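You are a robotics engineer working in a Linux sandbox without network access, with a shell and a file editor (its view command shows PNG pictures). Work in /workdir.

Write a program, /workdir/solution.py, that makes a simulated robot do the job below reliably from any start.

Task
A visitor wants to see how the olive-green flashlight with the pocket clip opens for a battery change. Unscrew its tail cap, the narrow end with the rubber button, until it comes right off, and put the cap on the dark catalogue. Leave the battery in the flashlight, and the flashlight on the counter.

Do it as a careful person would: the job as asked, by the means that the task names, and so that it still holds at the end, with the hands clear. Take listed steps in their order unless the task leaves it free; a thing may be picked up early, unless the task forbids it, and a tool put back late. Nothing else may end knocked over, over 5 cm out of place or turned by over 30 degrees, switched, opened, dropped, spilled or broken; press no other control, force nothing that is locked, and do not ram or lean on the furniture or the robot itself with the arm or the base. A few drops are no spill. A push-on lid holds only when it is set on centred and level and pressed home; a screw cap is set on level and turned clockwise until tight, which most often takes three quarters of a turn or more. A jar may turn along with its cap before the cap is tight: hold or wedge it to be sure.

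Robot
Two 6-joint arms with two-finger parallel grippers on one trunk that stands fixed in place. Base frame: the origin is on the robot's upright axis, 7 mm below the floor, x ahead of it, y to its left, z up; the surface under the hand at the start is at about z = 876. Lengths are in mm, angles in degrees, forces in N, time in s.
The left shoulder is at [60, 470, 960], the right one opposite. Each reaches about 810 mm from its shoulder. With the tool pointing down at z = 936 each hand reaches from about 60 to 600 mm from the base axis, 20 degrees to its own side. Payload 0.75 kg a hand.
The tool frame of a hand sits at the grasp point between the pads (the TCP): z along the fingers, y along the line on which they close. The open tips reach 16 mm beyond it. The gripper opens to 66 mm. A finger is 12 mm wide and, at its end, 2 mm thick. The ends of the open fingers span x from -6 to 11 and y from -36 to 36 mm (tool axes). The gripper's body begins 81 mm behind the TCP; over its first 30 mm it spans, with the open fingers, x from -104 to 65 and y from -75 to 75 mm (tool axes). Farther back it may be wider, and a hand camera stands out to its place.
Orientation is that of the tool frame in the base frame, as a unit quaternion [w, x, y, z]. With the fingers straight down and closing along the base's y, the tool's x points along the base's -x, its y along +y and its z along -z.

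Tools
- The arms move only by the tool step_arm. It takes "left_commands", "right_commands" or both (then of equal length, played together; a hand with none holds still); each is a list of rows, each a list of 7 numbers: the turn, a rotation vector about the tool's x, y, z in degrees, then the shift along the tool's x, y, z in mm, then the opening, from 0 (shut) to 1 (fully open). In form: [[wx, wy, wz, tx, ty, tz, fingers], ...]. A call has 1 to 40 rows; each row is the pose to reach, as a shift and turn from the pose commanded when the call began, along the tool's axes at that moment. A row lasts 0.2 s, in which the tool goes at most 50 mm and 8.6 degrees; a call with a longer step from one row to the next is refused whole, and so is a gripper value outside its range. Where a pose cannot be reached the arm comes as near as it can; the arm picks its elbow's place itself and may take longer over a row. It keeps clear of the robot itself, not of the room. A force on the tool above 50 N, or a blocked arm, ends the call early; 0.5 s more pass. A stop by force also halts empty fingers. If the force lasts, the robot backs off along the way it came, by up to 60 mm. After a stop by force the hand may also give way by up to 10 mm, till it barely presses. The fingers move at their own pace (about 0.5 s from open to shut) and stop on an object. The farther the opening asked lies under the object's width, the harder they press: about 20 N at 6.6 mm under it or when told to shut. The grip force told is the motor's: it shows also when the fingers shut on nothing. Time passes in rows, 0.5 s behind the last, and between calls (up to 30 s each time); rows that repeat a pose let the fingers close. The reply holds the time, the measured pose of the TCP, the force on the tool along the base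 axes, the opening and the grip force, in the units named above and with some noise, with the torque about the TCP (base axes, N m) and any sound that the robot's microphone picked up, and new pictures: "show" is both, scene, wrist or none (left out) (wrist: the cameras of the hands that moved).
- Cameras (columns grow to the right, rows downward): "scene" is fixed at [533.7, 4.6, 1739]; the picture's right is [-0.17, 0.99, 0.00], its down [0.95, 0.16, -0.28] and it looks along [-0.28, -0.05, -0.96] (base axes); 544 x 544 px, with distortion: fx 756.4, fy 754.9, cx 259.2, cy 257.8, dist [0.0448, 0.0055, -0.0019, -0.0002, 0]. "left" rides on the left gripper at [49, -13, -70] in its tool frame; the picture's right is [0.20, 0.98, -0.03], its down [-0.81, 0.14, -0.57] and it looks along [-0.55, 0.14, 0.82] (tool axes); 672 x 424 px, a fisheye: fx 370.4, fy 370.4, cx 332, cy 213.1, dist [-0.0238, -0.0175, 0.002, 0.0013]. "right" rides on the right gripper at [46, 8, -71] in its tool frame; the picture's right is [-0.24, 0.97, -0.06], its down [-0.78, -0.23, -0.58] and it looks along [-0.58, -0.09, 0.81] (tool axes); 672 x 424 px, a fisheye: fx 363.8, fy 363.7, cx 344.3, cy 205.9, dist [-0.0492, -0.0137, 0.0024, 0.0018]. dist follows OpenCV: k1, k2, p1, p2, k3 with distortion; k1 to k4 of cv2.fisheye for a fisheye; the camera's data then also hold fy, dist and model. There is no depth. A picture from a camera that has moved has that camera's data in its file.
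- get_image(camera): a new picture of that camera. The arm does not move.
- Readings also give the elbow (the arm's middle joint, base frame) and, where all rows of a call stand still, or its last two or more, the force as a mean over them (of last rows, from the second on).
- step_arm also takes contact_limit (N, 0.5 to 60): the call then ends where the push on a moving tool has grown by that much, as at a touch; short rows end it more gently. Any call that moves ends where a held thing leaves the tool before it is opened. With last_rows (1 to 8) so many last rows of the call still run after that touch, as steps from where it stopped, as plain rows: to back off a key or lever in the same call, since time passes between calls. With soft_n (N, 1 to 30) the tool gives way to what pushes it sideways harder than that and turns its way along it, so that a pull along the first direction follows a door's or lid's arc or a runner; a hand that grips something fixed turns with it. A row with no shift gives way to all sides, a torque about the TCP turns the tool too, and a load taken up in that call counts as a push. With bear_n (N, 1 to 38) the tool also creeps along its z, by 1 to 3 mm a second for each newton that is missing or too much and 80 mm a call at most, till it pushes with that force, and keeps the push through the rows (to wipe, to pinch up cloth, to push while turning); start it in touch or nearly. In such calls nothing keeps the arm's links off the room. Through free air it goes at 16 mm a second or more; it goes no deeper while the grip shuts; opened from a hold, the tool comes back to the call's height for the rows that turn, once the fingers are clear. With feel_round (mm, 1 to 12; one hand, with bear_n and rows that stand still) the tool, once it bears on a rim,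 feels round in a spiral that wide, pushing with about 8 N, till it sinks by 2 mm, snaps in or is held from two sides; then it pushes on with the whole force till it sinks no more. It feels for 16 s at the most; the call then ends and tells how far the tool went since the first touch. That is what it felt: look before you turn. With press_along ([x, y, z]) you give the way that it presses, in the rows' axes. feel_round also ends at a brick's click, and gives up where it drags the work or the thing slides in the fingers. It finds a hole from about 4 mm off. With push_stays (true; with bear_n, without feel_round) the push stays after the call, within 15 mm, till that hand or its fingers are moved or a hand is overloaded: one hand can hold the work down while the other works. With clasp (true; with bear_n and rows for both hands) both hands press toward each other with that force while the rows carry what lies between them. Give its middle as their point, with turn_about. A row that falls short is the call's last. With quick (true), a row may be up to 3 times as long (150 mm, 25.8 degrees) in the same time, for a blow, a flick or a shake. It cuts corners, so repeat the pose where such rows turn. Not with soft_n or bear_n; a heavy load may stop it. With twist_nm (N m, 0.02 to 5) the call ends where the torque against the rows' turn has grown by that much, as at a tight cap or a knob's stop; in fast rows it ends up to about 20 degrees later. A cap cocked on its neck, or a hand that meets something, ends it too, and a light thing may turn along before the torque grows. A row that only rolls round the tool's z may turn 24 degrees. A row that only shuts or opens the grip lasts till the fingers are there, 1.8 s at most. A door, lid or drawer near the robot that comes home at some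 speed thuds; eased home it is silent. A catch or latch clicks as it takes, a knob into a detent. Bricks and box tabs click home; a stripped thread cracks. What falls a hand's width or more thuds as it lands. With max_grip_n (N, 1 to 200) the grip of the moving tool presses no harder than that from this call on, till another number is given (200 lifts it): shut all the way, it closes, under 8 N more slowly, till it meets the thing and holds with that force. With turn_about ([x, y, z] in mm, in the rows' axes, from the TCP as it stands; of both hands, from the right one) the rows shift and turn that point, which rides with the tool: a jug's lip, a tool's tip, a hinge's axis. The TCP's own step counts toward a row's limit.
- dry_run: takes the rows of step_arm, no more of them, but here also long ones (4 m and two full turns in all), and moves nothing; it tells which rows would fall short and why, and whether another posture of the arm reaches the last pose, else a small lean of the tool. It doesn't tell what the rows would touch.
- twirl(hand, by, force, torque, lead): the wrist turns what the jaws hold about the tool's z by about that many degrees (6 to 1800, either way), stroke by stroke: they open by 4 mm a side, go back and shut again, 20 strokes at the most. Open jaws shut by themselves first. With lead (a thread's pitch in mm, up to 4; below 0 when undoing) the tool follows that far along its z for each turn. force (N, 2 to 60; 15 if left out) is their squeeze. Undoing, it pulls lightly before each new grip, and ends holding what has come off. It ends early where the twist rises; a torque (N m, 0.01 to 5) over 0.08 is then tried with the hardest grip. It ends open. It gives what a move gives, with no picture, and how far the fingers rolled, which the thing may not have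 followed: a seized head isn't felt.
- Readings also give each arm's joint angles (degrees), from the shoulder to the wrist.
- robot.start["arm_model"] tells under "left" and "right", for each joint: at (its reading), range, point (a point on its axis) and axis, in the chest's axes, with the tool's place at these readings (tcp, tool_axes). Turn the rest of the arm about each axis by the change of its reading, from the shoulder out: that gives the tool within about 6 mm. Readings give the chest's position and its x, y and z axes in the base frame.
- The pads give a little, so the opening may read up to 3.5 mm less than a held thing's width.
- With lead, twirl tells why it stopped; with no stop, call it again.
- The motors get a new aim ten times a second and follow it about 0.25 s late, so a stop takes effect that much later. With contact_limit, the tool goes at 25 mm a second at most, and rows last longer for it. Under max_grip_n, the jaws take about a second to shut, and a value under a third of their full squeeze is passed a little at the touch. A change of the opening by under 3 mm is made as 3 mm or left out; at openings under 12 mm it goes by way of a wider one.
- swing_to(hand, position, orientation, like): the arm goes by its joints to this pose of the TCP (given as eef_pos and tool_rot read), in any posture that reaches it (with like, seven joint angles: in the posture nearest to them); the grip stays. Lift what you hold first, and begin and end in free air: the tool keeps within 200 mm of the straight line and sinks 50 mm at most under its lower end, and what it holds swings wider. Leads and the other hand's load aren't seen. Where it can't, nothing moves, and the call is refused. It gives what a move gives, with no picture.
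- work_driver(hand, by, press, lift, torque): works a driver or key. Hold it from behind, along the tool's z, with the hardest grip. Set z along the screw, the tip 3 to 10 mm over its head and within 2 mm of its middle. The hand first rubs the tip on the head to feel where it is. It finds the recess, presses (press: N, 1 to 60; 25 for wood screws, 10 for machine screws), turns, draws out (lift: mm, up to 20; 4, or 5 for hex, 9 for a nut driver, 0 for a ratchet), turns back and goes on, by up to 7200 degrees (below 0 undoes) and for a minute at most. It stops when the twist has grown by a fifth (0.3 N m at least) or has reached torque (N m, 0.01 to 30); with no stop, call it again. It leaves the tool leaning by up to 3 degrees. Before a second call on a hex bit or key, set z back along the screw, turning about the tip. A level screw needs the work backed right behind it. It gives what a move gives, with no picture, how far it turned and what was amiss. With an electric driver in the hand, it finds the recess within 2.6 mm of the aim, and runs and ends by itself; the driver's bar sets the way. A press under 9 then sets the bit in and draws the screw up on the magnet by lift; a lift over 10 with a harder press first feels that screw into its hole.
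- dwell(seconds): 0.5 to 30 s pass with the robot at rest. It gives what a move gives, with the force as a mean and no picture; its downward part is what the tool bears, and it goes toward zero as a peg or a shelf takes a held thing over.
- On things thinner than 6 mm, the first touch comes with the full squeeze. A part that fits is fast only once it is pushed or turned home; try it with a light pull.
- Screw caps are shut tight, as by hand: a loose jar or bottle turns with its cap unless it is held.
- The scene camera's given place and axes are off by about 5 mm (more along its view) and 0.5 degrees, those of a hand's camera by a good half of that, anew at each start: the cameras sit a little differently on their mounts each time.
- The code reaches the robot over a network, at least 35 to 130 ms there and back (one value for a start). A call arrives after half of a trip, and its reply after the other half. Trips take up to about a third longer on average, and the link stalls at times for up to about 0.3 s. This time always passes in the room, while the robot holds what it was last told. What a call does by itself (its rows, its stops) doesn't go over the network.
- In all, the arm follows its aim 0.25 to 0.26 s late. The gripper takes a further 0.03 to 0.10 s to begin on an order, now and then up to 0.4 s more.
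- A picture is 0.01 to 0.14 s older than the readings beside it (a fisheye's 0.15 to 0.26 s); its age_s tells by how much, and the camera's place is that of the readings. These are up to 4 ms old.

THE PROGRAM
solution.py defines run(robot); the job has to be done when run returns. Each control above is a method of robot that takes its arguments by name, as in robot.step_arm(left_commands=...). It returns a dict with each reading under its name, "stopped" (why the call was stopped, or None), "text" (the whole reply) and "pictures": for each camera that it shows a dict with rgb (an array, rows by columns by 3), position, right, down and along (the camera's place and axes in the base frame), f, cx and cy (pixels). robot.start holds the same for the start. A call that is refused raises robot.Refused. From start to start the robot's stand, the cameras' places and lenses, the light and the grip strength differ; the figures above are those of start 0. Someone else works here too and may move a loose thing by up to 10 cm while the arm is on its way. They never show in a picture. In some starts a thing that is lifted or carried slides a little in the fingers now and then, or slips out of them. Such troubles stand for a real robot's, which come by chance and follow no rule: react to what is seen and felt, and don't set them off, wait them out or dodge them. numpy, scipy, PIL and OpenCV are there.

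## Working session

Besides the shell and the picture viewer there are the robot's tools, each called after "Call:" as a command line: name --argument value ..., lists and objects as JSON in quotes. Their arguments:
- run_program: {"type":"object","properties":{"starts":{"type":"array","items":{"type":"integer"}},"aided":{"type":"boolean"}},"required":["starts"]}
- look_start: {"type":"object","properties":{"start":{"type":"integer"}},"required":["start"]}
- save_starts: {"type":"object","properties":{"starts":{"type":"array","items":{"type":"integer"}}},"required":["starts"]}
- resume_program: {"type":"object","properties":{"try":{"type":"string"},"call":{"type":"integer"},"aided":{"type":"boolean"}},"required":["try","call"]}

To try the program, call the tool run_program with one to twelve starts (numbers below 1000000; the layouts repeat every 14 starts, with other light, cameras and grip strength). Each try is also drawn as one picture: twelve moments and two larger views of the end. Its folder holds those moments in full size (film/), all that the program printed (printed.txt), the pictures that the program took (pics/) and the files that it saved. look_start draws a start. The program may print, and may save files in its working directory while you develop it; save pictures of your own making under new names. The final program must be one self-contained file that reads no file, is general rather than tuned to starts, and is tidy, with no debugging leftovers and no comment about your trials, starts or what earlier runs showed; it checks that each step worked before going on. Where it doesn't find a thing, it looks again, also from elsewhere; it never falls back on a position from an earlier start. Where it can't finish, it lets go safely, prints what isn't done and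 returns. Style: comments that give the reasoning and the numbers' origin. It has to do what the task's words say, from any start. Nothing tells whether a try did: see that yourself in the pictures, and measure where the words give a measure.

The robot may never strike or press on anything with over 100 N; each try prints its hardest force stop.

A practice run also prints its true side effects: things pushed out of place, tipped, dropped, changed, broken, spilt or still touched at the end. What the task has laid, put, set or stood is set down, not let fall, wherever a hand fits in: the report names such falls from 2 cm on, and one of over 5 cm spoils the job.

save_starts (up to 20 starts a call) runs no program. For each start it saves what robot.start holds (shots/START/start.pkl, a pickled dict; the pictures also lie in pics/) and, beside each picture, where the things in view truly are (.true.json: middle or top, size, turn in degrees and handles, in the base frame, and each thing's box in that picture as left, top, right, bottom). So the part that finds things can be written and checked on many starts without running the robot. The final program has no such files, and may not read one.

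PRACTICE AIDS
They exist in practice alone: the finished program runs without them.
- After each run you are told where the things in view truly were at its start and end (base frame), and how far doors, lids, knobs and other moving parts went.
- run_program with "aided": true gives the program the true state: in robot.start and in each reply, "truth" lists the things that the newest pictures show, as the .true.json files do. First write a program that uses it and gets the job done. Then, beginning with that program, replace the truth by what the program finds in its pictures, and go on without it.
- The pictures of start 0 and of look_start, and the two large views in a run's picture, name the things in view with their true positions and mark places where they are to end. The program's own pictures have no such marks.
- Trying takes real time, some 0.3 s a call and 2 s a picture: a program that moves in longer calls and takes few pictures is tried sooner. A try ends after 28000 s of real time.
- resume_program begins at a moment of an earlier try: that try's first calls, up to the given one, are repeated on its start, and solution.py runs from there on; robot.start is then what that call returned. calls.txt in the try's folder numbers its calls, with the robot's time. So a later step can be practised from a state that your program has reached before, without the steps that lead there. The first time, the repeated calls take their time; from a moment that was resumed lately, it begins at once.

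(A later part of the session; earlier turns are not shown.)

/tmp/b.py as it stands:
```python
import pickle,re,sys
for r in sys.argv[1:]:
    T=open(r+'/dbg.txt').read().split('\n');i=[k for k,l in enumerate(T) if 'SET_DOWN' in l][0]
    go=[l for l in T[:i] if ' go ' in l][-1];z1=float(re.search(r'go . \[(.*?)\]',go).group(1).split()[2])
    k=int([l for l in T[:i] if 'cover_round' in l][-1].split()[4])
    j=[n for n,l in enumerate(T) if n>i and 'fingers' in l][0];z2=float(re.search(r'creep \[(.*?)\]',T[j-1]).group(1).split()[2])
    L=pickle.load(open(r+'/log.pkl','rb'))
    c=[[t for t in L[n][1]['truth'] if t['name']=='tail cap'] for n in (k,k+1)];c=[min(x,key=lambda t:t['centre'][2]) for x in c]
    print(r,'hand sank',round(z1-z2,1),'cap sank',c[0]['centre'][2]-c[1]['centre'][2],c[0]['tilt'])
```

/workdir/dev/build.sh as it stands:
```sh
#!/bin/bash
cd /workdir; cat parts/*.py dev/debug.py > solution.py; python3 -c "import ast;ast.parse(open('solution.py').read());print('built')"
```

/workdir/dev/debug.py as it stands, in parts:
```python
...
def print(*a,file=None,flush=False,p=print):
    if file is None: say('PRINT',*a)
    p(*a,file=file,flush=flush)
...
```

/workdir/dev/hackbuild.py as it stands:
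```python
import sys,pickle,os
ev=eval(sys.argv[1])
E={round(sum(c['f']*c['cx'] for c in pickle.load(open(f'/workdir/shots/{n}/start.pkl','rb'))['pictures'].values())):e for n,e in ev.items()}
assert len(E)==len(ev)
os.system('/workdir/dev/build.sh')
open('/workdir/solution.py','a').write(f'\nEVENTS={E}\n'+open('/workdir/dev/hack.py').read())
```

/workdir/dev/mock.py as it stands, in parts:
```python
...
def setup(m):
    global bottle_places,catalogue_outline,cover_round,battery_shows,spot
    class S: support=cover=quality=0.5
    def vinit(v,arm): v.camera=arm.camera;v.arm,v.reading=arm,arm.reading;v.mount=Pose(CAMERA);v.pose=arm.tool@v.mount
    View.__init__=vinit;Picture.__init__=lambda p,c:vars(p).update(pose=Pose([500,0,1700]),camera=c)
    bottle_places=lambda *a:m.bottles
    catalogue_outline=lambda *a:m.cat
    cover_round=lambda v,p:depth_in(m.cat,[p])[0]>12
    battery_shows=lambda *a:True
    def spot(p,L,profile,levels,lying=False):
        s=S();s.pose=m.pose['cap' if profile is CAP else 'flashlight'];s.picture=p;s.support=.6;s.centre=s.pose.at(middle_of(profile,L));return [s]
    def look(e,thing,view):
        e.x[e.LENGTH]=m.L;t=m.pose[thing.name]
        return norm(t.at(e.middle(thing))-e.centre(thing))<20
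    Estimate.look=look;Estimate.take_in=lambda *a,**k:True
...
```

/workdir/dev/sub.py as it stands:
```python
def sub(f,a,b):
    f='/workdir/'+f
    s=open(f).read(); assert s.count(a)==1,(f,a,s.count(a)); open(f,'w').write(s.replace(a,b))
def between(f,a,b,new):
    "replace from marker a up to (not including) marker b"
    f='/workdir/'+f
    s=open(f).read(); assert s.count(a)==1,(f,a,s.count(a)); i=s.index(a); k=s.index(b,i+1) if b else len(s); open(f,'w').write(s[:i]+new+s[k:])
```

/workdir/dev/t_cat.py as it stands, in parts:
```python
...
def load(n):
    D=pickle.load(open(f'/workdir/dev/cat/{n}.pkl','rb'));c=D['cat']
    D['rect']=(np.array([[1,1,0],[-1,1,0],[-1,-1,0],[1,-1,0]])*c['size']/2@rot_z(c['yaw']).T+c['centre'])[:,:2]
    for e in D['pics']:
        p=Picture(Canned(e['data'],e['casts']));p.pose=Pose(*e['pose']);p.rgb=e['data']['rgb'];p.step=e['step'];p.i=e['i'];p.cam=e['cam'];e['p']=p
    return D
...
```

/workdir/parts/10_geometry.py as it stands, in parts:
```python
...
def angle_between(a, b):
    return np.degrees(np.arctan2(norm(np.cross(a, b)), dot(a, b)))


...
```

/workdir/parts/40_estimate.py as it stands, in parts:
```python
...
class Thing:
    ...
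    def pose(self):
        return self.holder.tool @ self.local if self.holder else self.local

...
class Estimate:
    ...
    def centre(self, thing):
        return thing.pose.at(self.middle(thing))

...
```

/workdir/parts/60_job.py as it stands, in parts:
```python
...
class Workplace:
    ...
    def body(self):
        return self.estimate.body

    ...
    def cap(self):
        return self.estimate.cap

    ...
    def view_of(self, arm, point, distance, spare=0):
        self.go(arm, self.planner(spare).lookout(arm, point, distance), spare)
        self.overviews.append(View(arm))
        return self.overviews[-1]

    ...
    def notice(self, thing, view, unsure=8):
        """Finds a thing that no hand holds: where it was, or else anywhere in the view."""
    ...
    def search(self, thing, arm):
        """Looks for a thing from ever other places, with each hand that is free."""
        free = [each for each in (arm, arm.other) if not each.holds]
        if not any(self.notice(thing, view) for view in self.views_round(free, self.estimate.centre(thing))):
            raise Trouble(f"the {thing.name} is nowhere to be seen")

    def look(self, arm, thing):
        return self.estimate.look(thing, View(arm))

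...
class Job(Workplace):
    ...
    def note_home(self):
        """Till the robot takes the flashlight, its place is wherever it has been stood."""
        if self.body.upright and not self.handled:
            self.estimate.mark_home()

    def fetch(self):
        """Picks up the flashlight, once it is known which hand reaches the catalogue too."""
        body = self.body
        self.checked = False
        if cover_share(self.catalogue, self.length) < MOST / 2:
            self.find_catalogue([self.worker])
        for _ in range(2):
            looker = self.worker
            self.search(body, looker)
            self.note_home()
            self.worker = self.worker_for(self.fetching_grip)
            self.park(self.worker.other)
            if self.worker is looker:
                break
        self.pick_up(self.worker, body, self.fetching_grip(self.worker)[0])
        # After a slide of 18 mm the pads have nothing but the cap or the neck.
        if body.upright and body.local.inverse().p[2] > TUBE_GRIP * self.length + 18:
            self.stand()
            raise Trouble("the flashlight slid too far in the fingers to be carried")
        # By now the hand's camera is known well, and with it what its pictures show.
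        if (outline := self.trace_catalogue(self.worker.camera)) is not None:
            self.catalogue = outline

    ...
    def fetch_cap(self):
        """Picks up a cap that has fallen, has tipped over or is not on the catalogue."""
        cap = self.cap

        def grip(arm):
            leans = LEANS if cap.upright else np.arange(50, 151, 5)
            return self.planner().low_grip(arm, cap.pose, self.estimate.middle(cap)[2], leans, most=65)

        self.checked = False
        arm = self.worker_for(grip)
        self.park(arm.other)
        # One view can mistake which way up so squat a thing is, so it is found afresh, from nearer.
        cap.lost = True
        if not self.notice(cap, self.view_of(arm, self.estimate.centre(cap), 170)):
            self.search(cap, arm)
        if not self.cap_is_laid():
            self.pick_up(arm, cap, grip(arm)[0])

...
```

View /workdir/dev/m0.png

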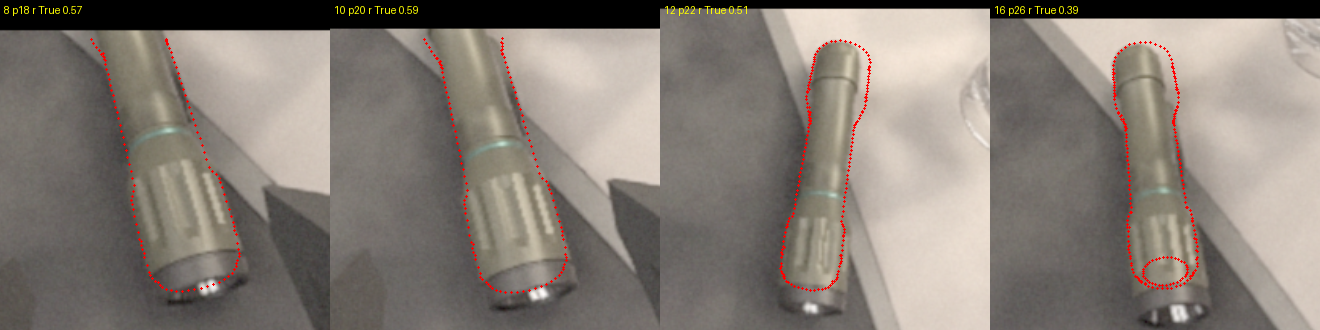

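```bash
cd /workdir && python3 - <<'EOF'
exec(open('dev/sub.py').read())
f='parts/60_job.py'
sub(f,'''    def look(self, arm, thing):
''','''    def make_sure(self, thing, arm):
        """One view can mistake which way a fallen thing lies, so it is found afresh till two views agree."""
        for distance in (170, 220, 140):
            axis, thing.lost = thing.pose.z, True
            seen = self.notice(thing, self.view_of(arm, self.estimate.centre(thing), distance))
            if seen and angle_between(axis, thing.pose.z) < 30:
                return
        self.search(thing, arm)

    def look(self, arm, thing):
''')
sub(f,"""        # One view can mistake which way up so squat a thing is, so it is found afresh, from nearer.
        cap.lost = True
        if not self.notice(cap, self.view_of(arm, self.estimate.centre(cap), 170)):
            self.search(cap, arm)
""","""        self.make_sure(cap, arm)
""")
sub(f,"""            self.search(body, looker)
            self.note_home()
""","""            self.search(body, looker)
            if not body.upright:
                self.make_sure(body, looker)
            self.note_home()
""")
EOF
grep -v "trace\|settle\|grip \|landing r" runs/035_start17/dbg.txt | sed -n '/\*\* DROP/,$p' | sed -n '/CHECK/,$p' | head -70 | cut -c1-140
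```

```text
[171 339s] CHECK
[171 339s] SEARCH
[172 344s]  go l [508 160 1181] q [43 20 49 -24 79 -68]
[173 344s]   see#31 l fla ok0 0.77/0.83 inn [-2 1 1 0 -1] L 148.4 tilt 1 err [0 2 -3] 0
[173 344s]   notice flashlight True [599 121 1056] [0 0 1]
[173 344s] SEARCH
[174 347s]  go l [433 0 1132] q [59 26 50 -27 66 -117]
[175 347s]   notice cap True [517 -58 1007] [0 0 1]
[175 347s] FETCH_CAP
[175 347s]  landing l [450 -29 1011] cost 69.8 lean 24
[175 347s]  landing l [450 -29 1011] cost 69.8 lean 24
[176 356s]  go l [348 366 1405] q [20 -16 50 0 90 0]
[177 360s]  go r [488 -88 1094] q [39 31 42 7 83 18]
[178 360s]   notice cap True [515 -57 1006] [0 0 1]
[179 361s]   fingers r 44 -> 43.7 F [-23 -18.7 -15.1]
[180 364s]  go r [495 -82 1058] q [40 32 48 6 77 -13]
[181 364s]   see#32 r cap ok0 0.77/0.76 inn [1 -2 -1 0 0] L 148.4 tilt 1 err [-1 -1 -4] 0
[185 370s]   see#33 r cap ok0 0.86/0.81 inn [0 -1 2 0 0] L 148.5 tilt 1 err [0 -1 -4] 0
[187 374s]   see#34 r cap ok0 0.62/0.57 inn [0 -1 2 -1 0] L 148.5 tilt 1 err [-1 -1 -4] 0
[189 377s]   see#35 r cap ok0 0.75/0.74 inn [0 0 0 0 0] L 148.5 tilt 1 err [-1 -1 -4] 0
[191 380s]   see#36 r cap ok0 0.70/0.71 inn [0 0 -1 0 0] L 148.5 tilt 1 err [-1 -2 -4] 0
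[195 386s]   fingers r 0 -> 25.1 F [18.3 15.6 4.9]
[197 388s]   see#37 r cap ok0 0.57/0.67 inn [1 -1 1 0 0] L 148.4 tilt 1 err [0 -2 -4] 0
[197 388s] LAY_CAP
[198 391s]  go r [514 -154 1131] q [41 23 50 -16 79 -36]
[199 391s]   see#38 r cap ok0 0.55/0.68 inn [0 0 0 0 0] L 148.4 tilt 31 err [1 -2 -4] 31
[200 396s]  go r [556 -82 1055] q [41 41 34 -8 76 19]
[201 396s]   see#39 r cap ok0 0.51/0.62 inn [0 0 0 0 0] L 148.4 tilt 6 err [0 -2 -4] 5
[201 396s]   cover_round True 50 [554.6 -80.6 993.2]
[201 396s] SET_DOWN
[205 402s]   creep [554.2 -80.4 1024.2] [26 23.2 8.9] 25.1
[206 403s]   creep [553.5 -80.5 1020.4] [27.1 23 7.2] 25.1
[207 404s]   creep [553.7 -80.4 1018.1] [27.7 23.1 7.6] 25.1
[208 405s]   creep [553.6 -80.5 1015.4] [27.9 23.2 8.2] 25.1
[209 406s]   creep [553.4 -80.6 1015.5] [25.7 21.8 8.6] 25.1
[210 407s]   creep [553.3 -80.7 1015.5] [25.5 21.1 9.3] 25.1
[211 408s]   creep [553.2 -81.3 1015.5] [24.5 19.9 10.1] 25.1
[213 410s]   fingers r 44 -> 44.0 F [-6.1 -4.1 -5.7]
[215 414s]   fingers r 66 -> 65.9 F [8.9 8.1 -1]
[216 414s]   see#40 r cap ok0 0.66/0.77 inn [-2 0 -1 -5 2] L 148.4 tilt 3 err [-1 -2 -2] 0
[216 414s]   notice cap True [558 -78 1008] [-0.1 0 1]
[216 414s] CHECK
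[216 414s] SEARCH
[217 418s]  go l [512 171 1185] q [39 18 49 -15 78 -62]
[218 418s]   see#41 l fla ok0 0.88/0.85 inn [0 -2 -5 -1 -1] L 148.4 tilt 1 err [0 1 -3] 0
[218 418s]   notice flashlight True [599 120 1056] [0 0 1]
[218 418s] SEARCH
[219 421s]  go l [508 13 1133] q [46 32 40 -2 61 -124]
[220 421s]   see#42 l cap ok0 0.81/0.74 inn [1 0 5 -3 0] L 148.4 tilt 2 err [0 -4 -1] 0
[220 421s]   notice cap True [559 -80 1009] [0 0 1]
[220 421s] WITHDRAW
[221 427s]  go l [354 361 1399] q [20 -15 50 0 90 0]
[222 431s]  go r [342 -366 1405] q [21 -17 50 -1 90 1]
[222 431s] MAXLAG [44.3 4.4]
[222 431s] PRINT Done.
[222 431s] real 685 cpu 48
```

```bash
cd /workdir && for r in 035_start17 032_start37 032_start39 032_start40 030_start31; do echo == $r; grep -A1 "\*\* DROP" runs/$r/dbg.txt | cut -c1-260; sed -n '/\*\* DROP/,$p' runs/$r/dbg.txt | grep "notice cap" | sed -n '1p;$p'; done
```

```text
== 035_start17
[124 264s] ** DROP [514.2 -52.9 1071.4] [0.4 -0.7 -0.6]
[126 267s] PRINT Mishap: the left hand has lost what it held.
[175 347s]   notice cap True [517 -58 1007] [0 0 1]
[220 421s]   notice cap True [559 -80 1009] [0 0 1]
== 032_start37
[104 235s] ** DROP [439 -683.4 1089.1] [0 0 -1]
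[106 239s] PRINT Mishap: the right hand has lost what it held.
[150 306s]   notice cap True [445 -685 1019] [0 0 1]
[191 370s]   notice cap True [472 -668 1022] [0 0 1]
== 032_start39
[116 256s] ** DROP [514.4 -157.3 995.7] [0.2 0.3 -0.9]
[118 260s] PRINT Mishap: the right hand has lost what it held.
[163 339s]   notice cap True [527 -142 922] [0 0 1]
[207 405s]   notice cap True [531 -146 923] [0 0 1]
== 032_start40
[113 246s] ** DROP [518.1 -241.5 995.7] [0.1 0.2 -1]
[115 249s] PRINT Mishap: the right hand has lost what it held.
[158 321s]   notice cap True [533 -233 920] [0 0 1]
[205 390s]   notice cap True [503 -227 922] [0 0 1]
== 030_start31
[131 265s] ** DROP [517.1 -52.5 1080.9] [0.5 -0.6 -0.6]
[133 269s] PRINT Mishap: the left hand has lost what it held.
[179 343s]   notice cap True [540 -61 1002] [-0.7 0.7 0.1]
[179 343s]   notice cap True [540 -61 1002] [-0.7 0.7 0.1]
```

```bash
cd /workdir && sed "s/in l\]\[0\]$/in l][-1]/; " /tmp/b.py > /tmp/b2.py; sed -i "s/if 'SET_DOWN' in l\]\[0\]/if 'SET_DOWN' in l][-1]/" /tmp/b2.py; python3 /tmp/b2.py runs/035_start17 runs/032_start37 runs/032_start39; sed -n '/FETCH_CAP/,$p' runs/030_start31/dbg.txt | grep "fingers . 0" ; sed -n '/UNSCREW/,/DROP/p' runs/035_start17/dbg.txt | grep "fingers\|!!\|see" | tail -12 | cut -c1-130; python3 - <<'EOF'
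import pickle
L=pickle.load(open('/workdir/runs/035_start17/log.pkl','rb'))
p=None
for l in L:
    for t in l[1]['truth']:
        if t['name']=='tail cap' and t['centre'][0]<680 and t['centre']!=p: p=t['centre'];print(l[0],[int(x) for x in p],t['tilt'],end=' | ')
EOF
```

```text
runs/035_start17 hand sank 39.5 cap sank 41.0 5
runs/032_start37 hand sank 33.9 cap sank 34.0 1
runs/032_start39 hand sank 36.3 cap sank 37.0 2
[90 174s]   see#19 l fla ok0 0.80/0.72 inn [0 0 1 -1 1] L 147.8 tilt 33 err [-1 2 -1] 32
[93 178s]   fingers l 0 -> 25.1 F [-9.4 10.6 -11.1]
[98 193s]   fingers l 44 -> 44.0 F [1.8 -3.5 4.8]
[100 202s]   see#20 l fla ok0 0.77/0.73 inn [-1 0 1 0 0] L 147.7 tilt 32 err [-1 2 0] 32
[103 206s]   fingers l 0 -> 25.1 F [-7.3 6.6 -5.6]
[108 222s]   fingers l 44 -> 44.0 F [2.7 -3.6 4.4]
[110 226s]   fingers l 66 -> 65.9 F [-8.9 10.5 -19.3]
[112 234s]   see#21 l fla ok0 0.72/0.60 inn [0 -2 0 0 0] L 147.7 tilt 32 err [-1 1 0] 31
[114 237s]   see#22 l fla ok0 0.75/0.66 inn [-1 -2 -1 0 0] L 147.8 tilt 32 err [-1 0 0] 31
[116 240s]   fingers l 0 -> 24.6 F [-3.8 3 1.2]
[120 246s]   see#23 l fla NO0 0.14/0.38 inn [0 0 0 0 0] L 147.8 tilt 32 err [0 1 -1] 31
[123 257s]   see#24 l cap ok0 0.73/0.74 inn [-2 0 0 0 -1] L 148.2 tilt 80 err [1 1 -4] 79
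9 [598, 116, 1124] 0 | 46 [598, 118, 1160] 1 | 48 [335, 143, 1227] 33 | 67 [336, 144, 1225] 33 | 74 [337, 144, 1225] 33 | 90 [336, 144, 1226] 32 | 100 [338, 145, 1227] 32 | 112 [339, 144, 1228] 31 | 120 [319, 170, 1282] 32 | 123 [476, -6, 1135] 79 | 136 [517, -57, 1010] 0 | 197 [516, -59, 1048] 0 | 199 [518, -150, 1127] 31 | 201 [561, -78, 1051] 5 | 216 [559, -76, 1010] 0 | 
```

```bash
cd /workdir && sed -i 's/bottle_places=lambda \*a:m.bottles/bottle_places=lambda *a:[b[:2] for b in m.bottles]/' dev/mock.py && OMP_NUM_THREADS=1 python3 dev/mock.py 5 0:pass_on:200 10:lay_cap:40 | grep -v room | cut -c1-250 && python3 dev/hackbuild.py "{38:('drop','pass_on',65,1)}"
```

```text
== 5 FETCH PASS_ON [meet [271 -134 1105] tilt 32] UNSCREW LAY_CAP TAKE_BACK STAND CHECK Done.
   calls 106 18s cap depth [71] body [147 -842 995] [0 0 100] yaw 0
== 0:pass_on:200 FETCH PASS_ON [meet [392 -99 1008] tilt 20]    ** drop flashlight [387 -128 888] [-94 -34 0]
Mishap: the right hand has lost what it held.
RECOVER FETCH PASS_ON [meet [398 -64 1012] tilt 22] UNSCREW LAY_CAP TAKE_BACK STAND CHECK Done.
   calls 121 18s cap depth [66] body [488 -45 881] [0 0 100] yaw 10
== 10:lay_cap:40 FETCH PASS_ON [meet [388 -67 1004] tilt 20] UNSCREW LAY_CAP    ** drop flashlight [604 175 884] [77 64 0]
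Mishap: the left hand has lost what it held.
RECOVER LAY_CAP CHECK FETCH Mishap: the left hand shut to 0 mm, which doesn't fit the flashlight.
RECOVER CHECK FETCH Mishap: the left hand shut to 0 mm, which doesn't fit the flashlight.
RECOVER CHECK FETCH Mishap: the left hand shut to 0 mm, which doesn't fit the flashlight.
RECOVER CHECK FETCH Mishap: the left hand shut to 0 mm, which doesn't fit the flashlight.
RECOVER CHECK FETCH Mishap: the left hand shut to 0 mm, which doesn't fit the flashlight.
RECOVER CHECK FETCH Mishap: the left hand shut to 0 mm, which doesn't fit the flashlight.
RECOVER CHECK FETCH Mishap: the left hand shut to 0 mm, which doesn't fit the flashlight.
RECOVER CHECK FETCH Mishap: the left hand shut to 0 mm, which doesn't fit the flashlight.
RECOVER CHECK FETCH Mishap: the left hand shut to 0 mm, which doesn't fit the flashlight.
RECOVER Not done: the flashlight does not stand in its place.
   calls 259 49s cap depth [69] body [555 133 884] [77 64 0] yaw 40
built
```

```bash
cd /workdir && ls && ls parts dev runs | head -120 && wc -l parts/*.py solution.py
```

```text
dev
parts
pics
runs
shots
solution.py
start0
dev:
brk.py
build.sh
caps.pkl
cat
cat_data.py
debug.py
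e1.py
e10.py
e2.py
e3.py
e4.py
e5.py
e6.py
e7.py
e8.py
e9.py
ends.py
fits.pkl
good1.py
good2.py
good3.py
hack.py
hackbuild.py
m0.png
m1.png
m2.png
mock.py
mont.py
ol.py
olive.py
parts_028
rect.py
rect2.py
replay.py
show.py
showlog.py
sights.py
steps.sh
sub.py
sum.sh
t_bottle.py
t_bottle2.py
t_bottle3.py
t_cap.py
t_cap2.py
t_cap3.py
t_cap4.py
t_cat.py
t_cat2.py
t_col.py
t_edge.py
t_err.py
t_find.py
t_fit.py
t_flip.py
t_glare.py
t_hold.py
t_move.py
t_prof.py
t_replay.py
t_slide.py
v.py
verify.py
worlds.pkl
xlib.py
yellow.pkl

parts:
00_head.py
10_geometry.py
20_vision.py
25_find.py
30_arm.py
40_estimate.py
50_plan.py
60_job.py

runs:
002_start1
003_start0
004_start2
005_start2
006_start1
007_start2
008_start2
009_start13
009_start8
010_start0
011_start21
011_start33
014_start3
014_start5
015_start10
015_start11
015_start12
015_start14
015_start15
015_start16
015_start17
015_start18
015_start19
015_start20
015_start22
015_start9
016_start0
017_start0
018_start0
019_start0
020_start13
021_start0
022_start0
022_start2
022_start3
022_start9
023_start1
023_start2
023_start3
023_start4
023_start5
    17 parts/00_head.py
   135 parts/10_geometry.py
   290 parts/20_vision.py
   150 parts/25_find.py
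   195 parts/30_arm.py
   192 parts/40_estimate.py
   244 parts/50_plan.py
   627 parts/60_job.py
  1971 solution.py
  3821 total
```

```bash
cd /workdir && cat dev/build.sh && cat dev/hackbuild.py && cat dev/hack.py && cat dev/debug.py && cat dev/sum.sh && python -c "
import ast;ast.parse(open('solution.py').read());print('ok')" && tail -30 solution.py
```

```text
#!/bin/bash
cd /workdir; cat parts/*.py dev/debug.py > solution.py; python3 -c "import ast;ast.parse(open('solution.py').read());print('built')"
import sys,pickle,os
ev=eval(sys.argv[1])
E={round(sum(c['f']*c['cx'] for c in pickle.load(open(f'/workdir/shots/{n}/start.pkl','rb'))['pictures'].values())):e for n,e in ev.items()}
assert len(E)==len(ev)
os.system('/workdir/dev/build.sh')
open('/workdir/solution.py','a').write(f'\nEVENTS={E}\n'+open('/workdir/dev/hack.py').read())

# ======== dev only: injected faults, chosen by the scene camera's f
HACK=dict(event=None,step=None)
for _n in 'fetch pass_on unscrew lay_cap take_back stand set_down fetch_cap check recover'.split():
    wrap(Job,_n,None,lambda j,*a,_n=_n,**k: HACK.update(step=_n,job=j))
def _drop(arm):
    say('** DROP',arm.tool.p,arm.tool.z)
    arm.robot.step_arm(**{arm.side+'_commands':[[0]*6+[0.8]]*4+[[0]*7]*4})
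_play0=Arm._play
def _play(arm,aims):
    ev,j=HACK['event'],HACK.get('job')
    if ev and ev[0]=='drop' and arm.holds and HACK['step']==ev[1]:
        thing=j.cap if j.cap.holder is arm else j.body
        if thing.holder is arm:
            h=(arm.tool_at(aims+arm.offset)@thing.local).at(UP*thing.profile[0][0]*j.length)[:,2]-j.home[2]
            hit=np.flatnonzero(h>ev[2] if ev[2]>0 else h<-ev[2])
            if len(hit):
                HACK['event']=None;_play0(arm,aims[:hit[0]+1]);_drop(arm);aims=aims[hit[0]:hit[0]+1] if ev[3] else aims[hit[0]:]
    _play0(arm,aims)
Arm._play=_play
def _moved(j,arm,thing,grip):
    ev=HACK['event']
    if ev and ev[0]=='move':
        HACK['event']=None;say('** MOVE');thing.local=thing.local.shifted(ev[1]);j.estimate.home.local=j.estimate.home.local.shifted(ev[1])
wrap(Job,'pick_up',None,_moved)
def _movedcat(j):
    ev=HACK['event']
    if ev and ev[0]=='cat':
        HACK['event']=None;say('** MOVE CAT');j.catalogue=j.catalogue+ev[1][:2]
        for p in j.overviews: p.shift=np.array(ev[1])
wrap(Job,'lay_cap',None,_movedcat)
def _fa(picture,centre,*a,f=from_above):
    s=getattr(picture,'shift',0);r=f(picture,centre-s,*a);return (r[0]+s,)+r[1:]
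from_above=_fa
def _spun(j):
    ev=HACK['event']
    if ev and ev[0]=='spin':
        HACK['event']=None;say('** SPIN');j.body.local=j.body.local.rolled(ev[1])
wrap(Job,'stand',None,_spun)
_run1=run
def run(robot):
    HACK['event']=EVENTS.get(round(sum(c['f']*c['cx'] for c in robot.start['pictures'].values())));say('event',HACK['event'])
    _run1(robot)


# ======== dev only
import pickle,time,traceback
np.set_printoptions(linewidth=200,formatter={'float':lambda x:f'{round(float(x),1)+0:g}'})
DBG=dict(log=[],out=open('dbg.txt','w'),truth=[],clock=0,n=0,sights=[],t0=time.time())
def say(*a): print(f"[{DBG['n']} {DBG['clock']:.0f}s]",*a,file=DBG['out'],flush=True)
class Spy:
    def __init__(s,r): s.r=r;s.start=r.start;s.Refused=r.Refused
    def __getattr__(s,n):
        def f(**k):
            DBG['n']+=1
            d=getattr(s.r,n)(**k)
            DBG['clock']=d.get('clock',DBG['clock'])
            if n=='get_image':
                DBG['log'].append((str(DBG['n']),d,None));DBG['truth']=d.get('truth',[])
            elif d['stopped'] or 'sound' in d['text'] or 'short' in d['text']: say('!!',n,d['stopped'],[l for l in d['text'].split('\n') if not l.startswith(('left_','right_','chest','clock'))])
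            return d
        return f
def tru(name,near=None):
    c=[t for t in DBG['truth'] if t['name']==name]
    if near is not None: c=[t for t in c if norm(np.array(t['centre'])-near)<160]
    return c[0] if c else None
def wrap(cls,name,after=None,before=None):
    f=getattr(cls,name)
    def g(self,*a,**k):
        if before: before(self,*a,**k)
        r=f(self,*a,**k)
        if after: after(self,r,*a,**k)
        return r
    setattr(cls,name,g)
wrap(Arm,'_read',lambda a,r,reply:setattr(a,'force',np.array(reply.get(a.side+'_mean force',reply[a.side+'_wrist_force']))))
def _sight(s,r,picture,guess,doubt,*a,**k): DBG.setdefault('fits',[]).append((s,guess,doubt))
wrap(Sighting,'__init__',_sight)
def _take(e,r,thing,s,**k):
    if r: DBG['taken']=s
wrap(Estimate,'take_in',_take)
def _see0(e,thing,view): DBG['guess']=thing.pose;DBG['fits']=[];DBG['taken']=None
def _see(e,r,thing,view):
    fits=DBG['fits'];s=DBG['taken'] or fits[0][0];t=tru('slim clip flashlight' if thing is e.body else 'tail cap',thing.pose.at(e.middle(thing)))
    c=thing.pose.at(UP*e.length*(0.412 if thing is e.body else 0.913))
    say(f"  see#{len(DBG['sights'])} {view.arm.side[0]} {thing.name[:3]} {'ok' if r else 'NO'}{[f[0] for f in fits].index(s)} {s.support:.2f}/{s.cover:.2f} inn",displacement(DBG['guess'],s.middle,s.pose).round(),f'L {e.length:.1f} tilt {angle_between(thing.pose.z,UP):.0f}',*(('err',(c-t['centre']).round(),t['tilt']) if t else ()))
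    pts,n=outline(s.picture,s.pose,s.length,s.profile)
    g,d=fits[0][1:]
    DBG['sights'].append(([i for i,l in enumerate(DBG['log']) if any(c is view.data for c in l[1]['pictures'].values())][0],s.picture.project(s.pose.at(pts)) if len(pts) else np.zeros((0,2)),bool(r),s.support,
       dict(cam=(view.pose.p,view.pose.R),guess=(g.p,g.R),doubt=d,length=s.length,profile=[k for k in ('WHOLE','OPEN','CAP') if globals()[k] is s.profile][0],casts=list(view.arm.camera.casts),fit=(s.pose.p,s.pose.R),own=thing.holder is view.arm,held=thing.holder is not None)))
wrap(Estimate,'look',_see,_see0)
wrap(Workplace,'notice',lambda j,r,t,*a,**k: say('  notice',t.name,r,j.estimate.centre(t).round(),t.pose.z))
def _cr(*a,f=cover_round):
    r=f(*a);say('  cover_round',r,len(DBG['log'])-1,a[1]);return r
cover_round=_cr
def print(*a,file=None,flush=False,p=print):
    if file is None: say('PRINT',*a)
    p(*a,file=file,flush=flush)
wrap(Arm,'settle',lambda a,r,q,*x,**k: say('  settle',a.side[0],(a.tool.inverse()@a.tool_at(q)).p,'q',a.joints.round()))
wrap(Arm,'fingers',lambda a,r,w: say('  fingers',a.side[0],round(w),'->',a.width,'F',a.force))
wrap(Arm,'creep',lambda a,r,s: say('  creep',a.tool.p,a.force,a.width))
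wrap(Job,'go',lambda j,r,a,*x,**k: say(' go',a.side[0],a.tool.p.round(),'q',a.joints.round()))
wrap(Planner,'grip',lambda p,r,a,*x,**k: say(' grip',a.side[0],f'cost {r[1]:.1f} lean {angle_between(r[0].z,-UP):.0f} az {bearing(r[0].R[:,1]):.0f}'))
wrap(Planner,'landing',lambda p,r,a,*x,**k: say(' landing',a.side[0],r[0].p.round(),f'cost {r[1]:.1f} lean {angle_between(r[0].z,-UP):.0f}'))
wrap(Planner,'meeting',lambda p,r,*x,**k: say(' meeting',r[0].p.round(),f'tilt {angle_between(r[0].z,UP):.0f} lean {angle_between(r[1].z,-UP):.0f}'))
for _n in 'survey confirm fetch pass_on unscrew lay_cap take_back stand set_down recover fetch_cap check search withdraw'.split():
    if hasattr(Job,_n): wrap(Job,_n,None,lambda j,*a,_n=_n,**k: say(_n.upper()))
_run=run
def run(robot):
    try: _run(Spy(robot))
    except Exception: say(traceback.format_exc());print('EXC',traceback.format_exc()[-200:])
    finally:
        say('real',round(time.time()-DBG['t0']),'cpu',round(time.process_time()))
        pickle.dump(DBG['log'],open('log.pkl','wb'));pickle.dump(DBG['sights'],open('sights.pkl','wb'))
wrap(Workplace,'trace_catalogue',lambda j,r,c,since=0: say('  trace',c.name,since,*(() if r is None else (r.mean(0).round(),f'{cover_share(r,j.length):.2f}'))))
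def _lagged(a,r,aims):
    m=a.tool_at(a.aim).inverse()@a.tool_at(a.reading);DBG['lag']=np.maximum(DBG.get('lag',0),[norm(m.p),norm(turn_vector(m.R))])
wrap(Arm,'_play',_lagged)
wrap(Job,'left_undone',lambda j,r: say('MAXLAG',DBG['lag']))
wrap(Planner,'offer',lambda p,r,*a: say('OFFER',r))
#!/bin/bash
# short digest of the runs given
for d in "$@"; do echo "== $d $(tail -1 $d/dbg.txt)"; grep -E 'PRINT|!!| NO[0-9]| ok[123]|notice .* False|cover_round False|Error| 0\.[0-3][0-9]/' $d/dbg.txt | cut -c1-200 | head -${N:-14}; done
ok
        if thing.holder is arm:
            h=(arm.tool_at(aims+arm.offset)@thing.local).at(UP*thing.profile[0][0]*j.length)[:,2]-j.home[2]
            hit=np.flatnonzero(h>ev[2] if ev[2]>0 else h<-ev[2])
            if len(hit):
                HACK['event']=None;_play0(arm,aims[:hit[0]+1]);_drop(arm);aims=aims[hit[0]:hit[0]+1] if ev[3] else aims[hit[0]:]
    _play0(arm,aims)
Arm._play=_play
def _moved(j,arm,thing,grip):
    ev=HACK['event']
    if ev and ev[0]=='move':
        HACK['event']=None;say('** MOVE');thing.local=thing.local.shifted(ev[1]);j.estimate.home.local=j.estimate.home.local.shifted(ev[1])
wrap(Job,'pick_up',None,_moved)
def _movedcat(j):
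    ev=HACK['event']
    if ev and ev[0]=='cat':
        HACK['event']=None;say('** MOVE CAT');j.catalogue=j.catalogue+ev[1][:2]
        for p in j.overviews: p.shift=np.array(ev[1])
wrap(Job,'lay_cap',None,_movedcat)
def _fa(picture,centre,*a,f=from_above):
    s=getattr(picture,'shift',0);r=f(picture,centre-s,*a);return (r[0]+s,)+r[1:]
from_above=_fa
def _spun(j):
    ev=HACK['event']
    if ev and ev[0]=='spin':
        HACK['event']=None;say('** SPIN');j.body.local=j.body.local.rolled(ev[1])
wrap(Job,'stand',None,_spun)
_run1=run
def run(robot):
    HACK['event']=EVENTS.get(round(sum(c['f']*c['cx'] for c in robot.start['pictures'].values())));say('event',HACK['event'])
    _run1(robot)
```

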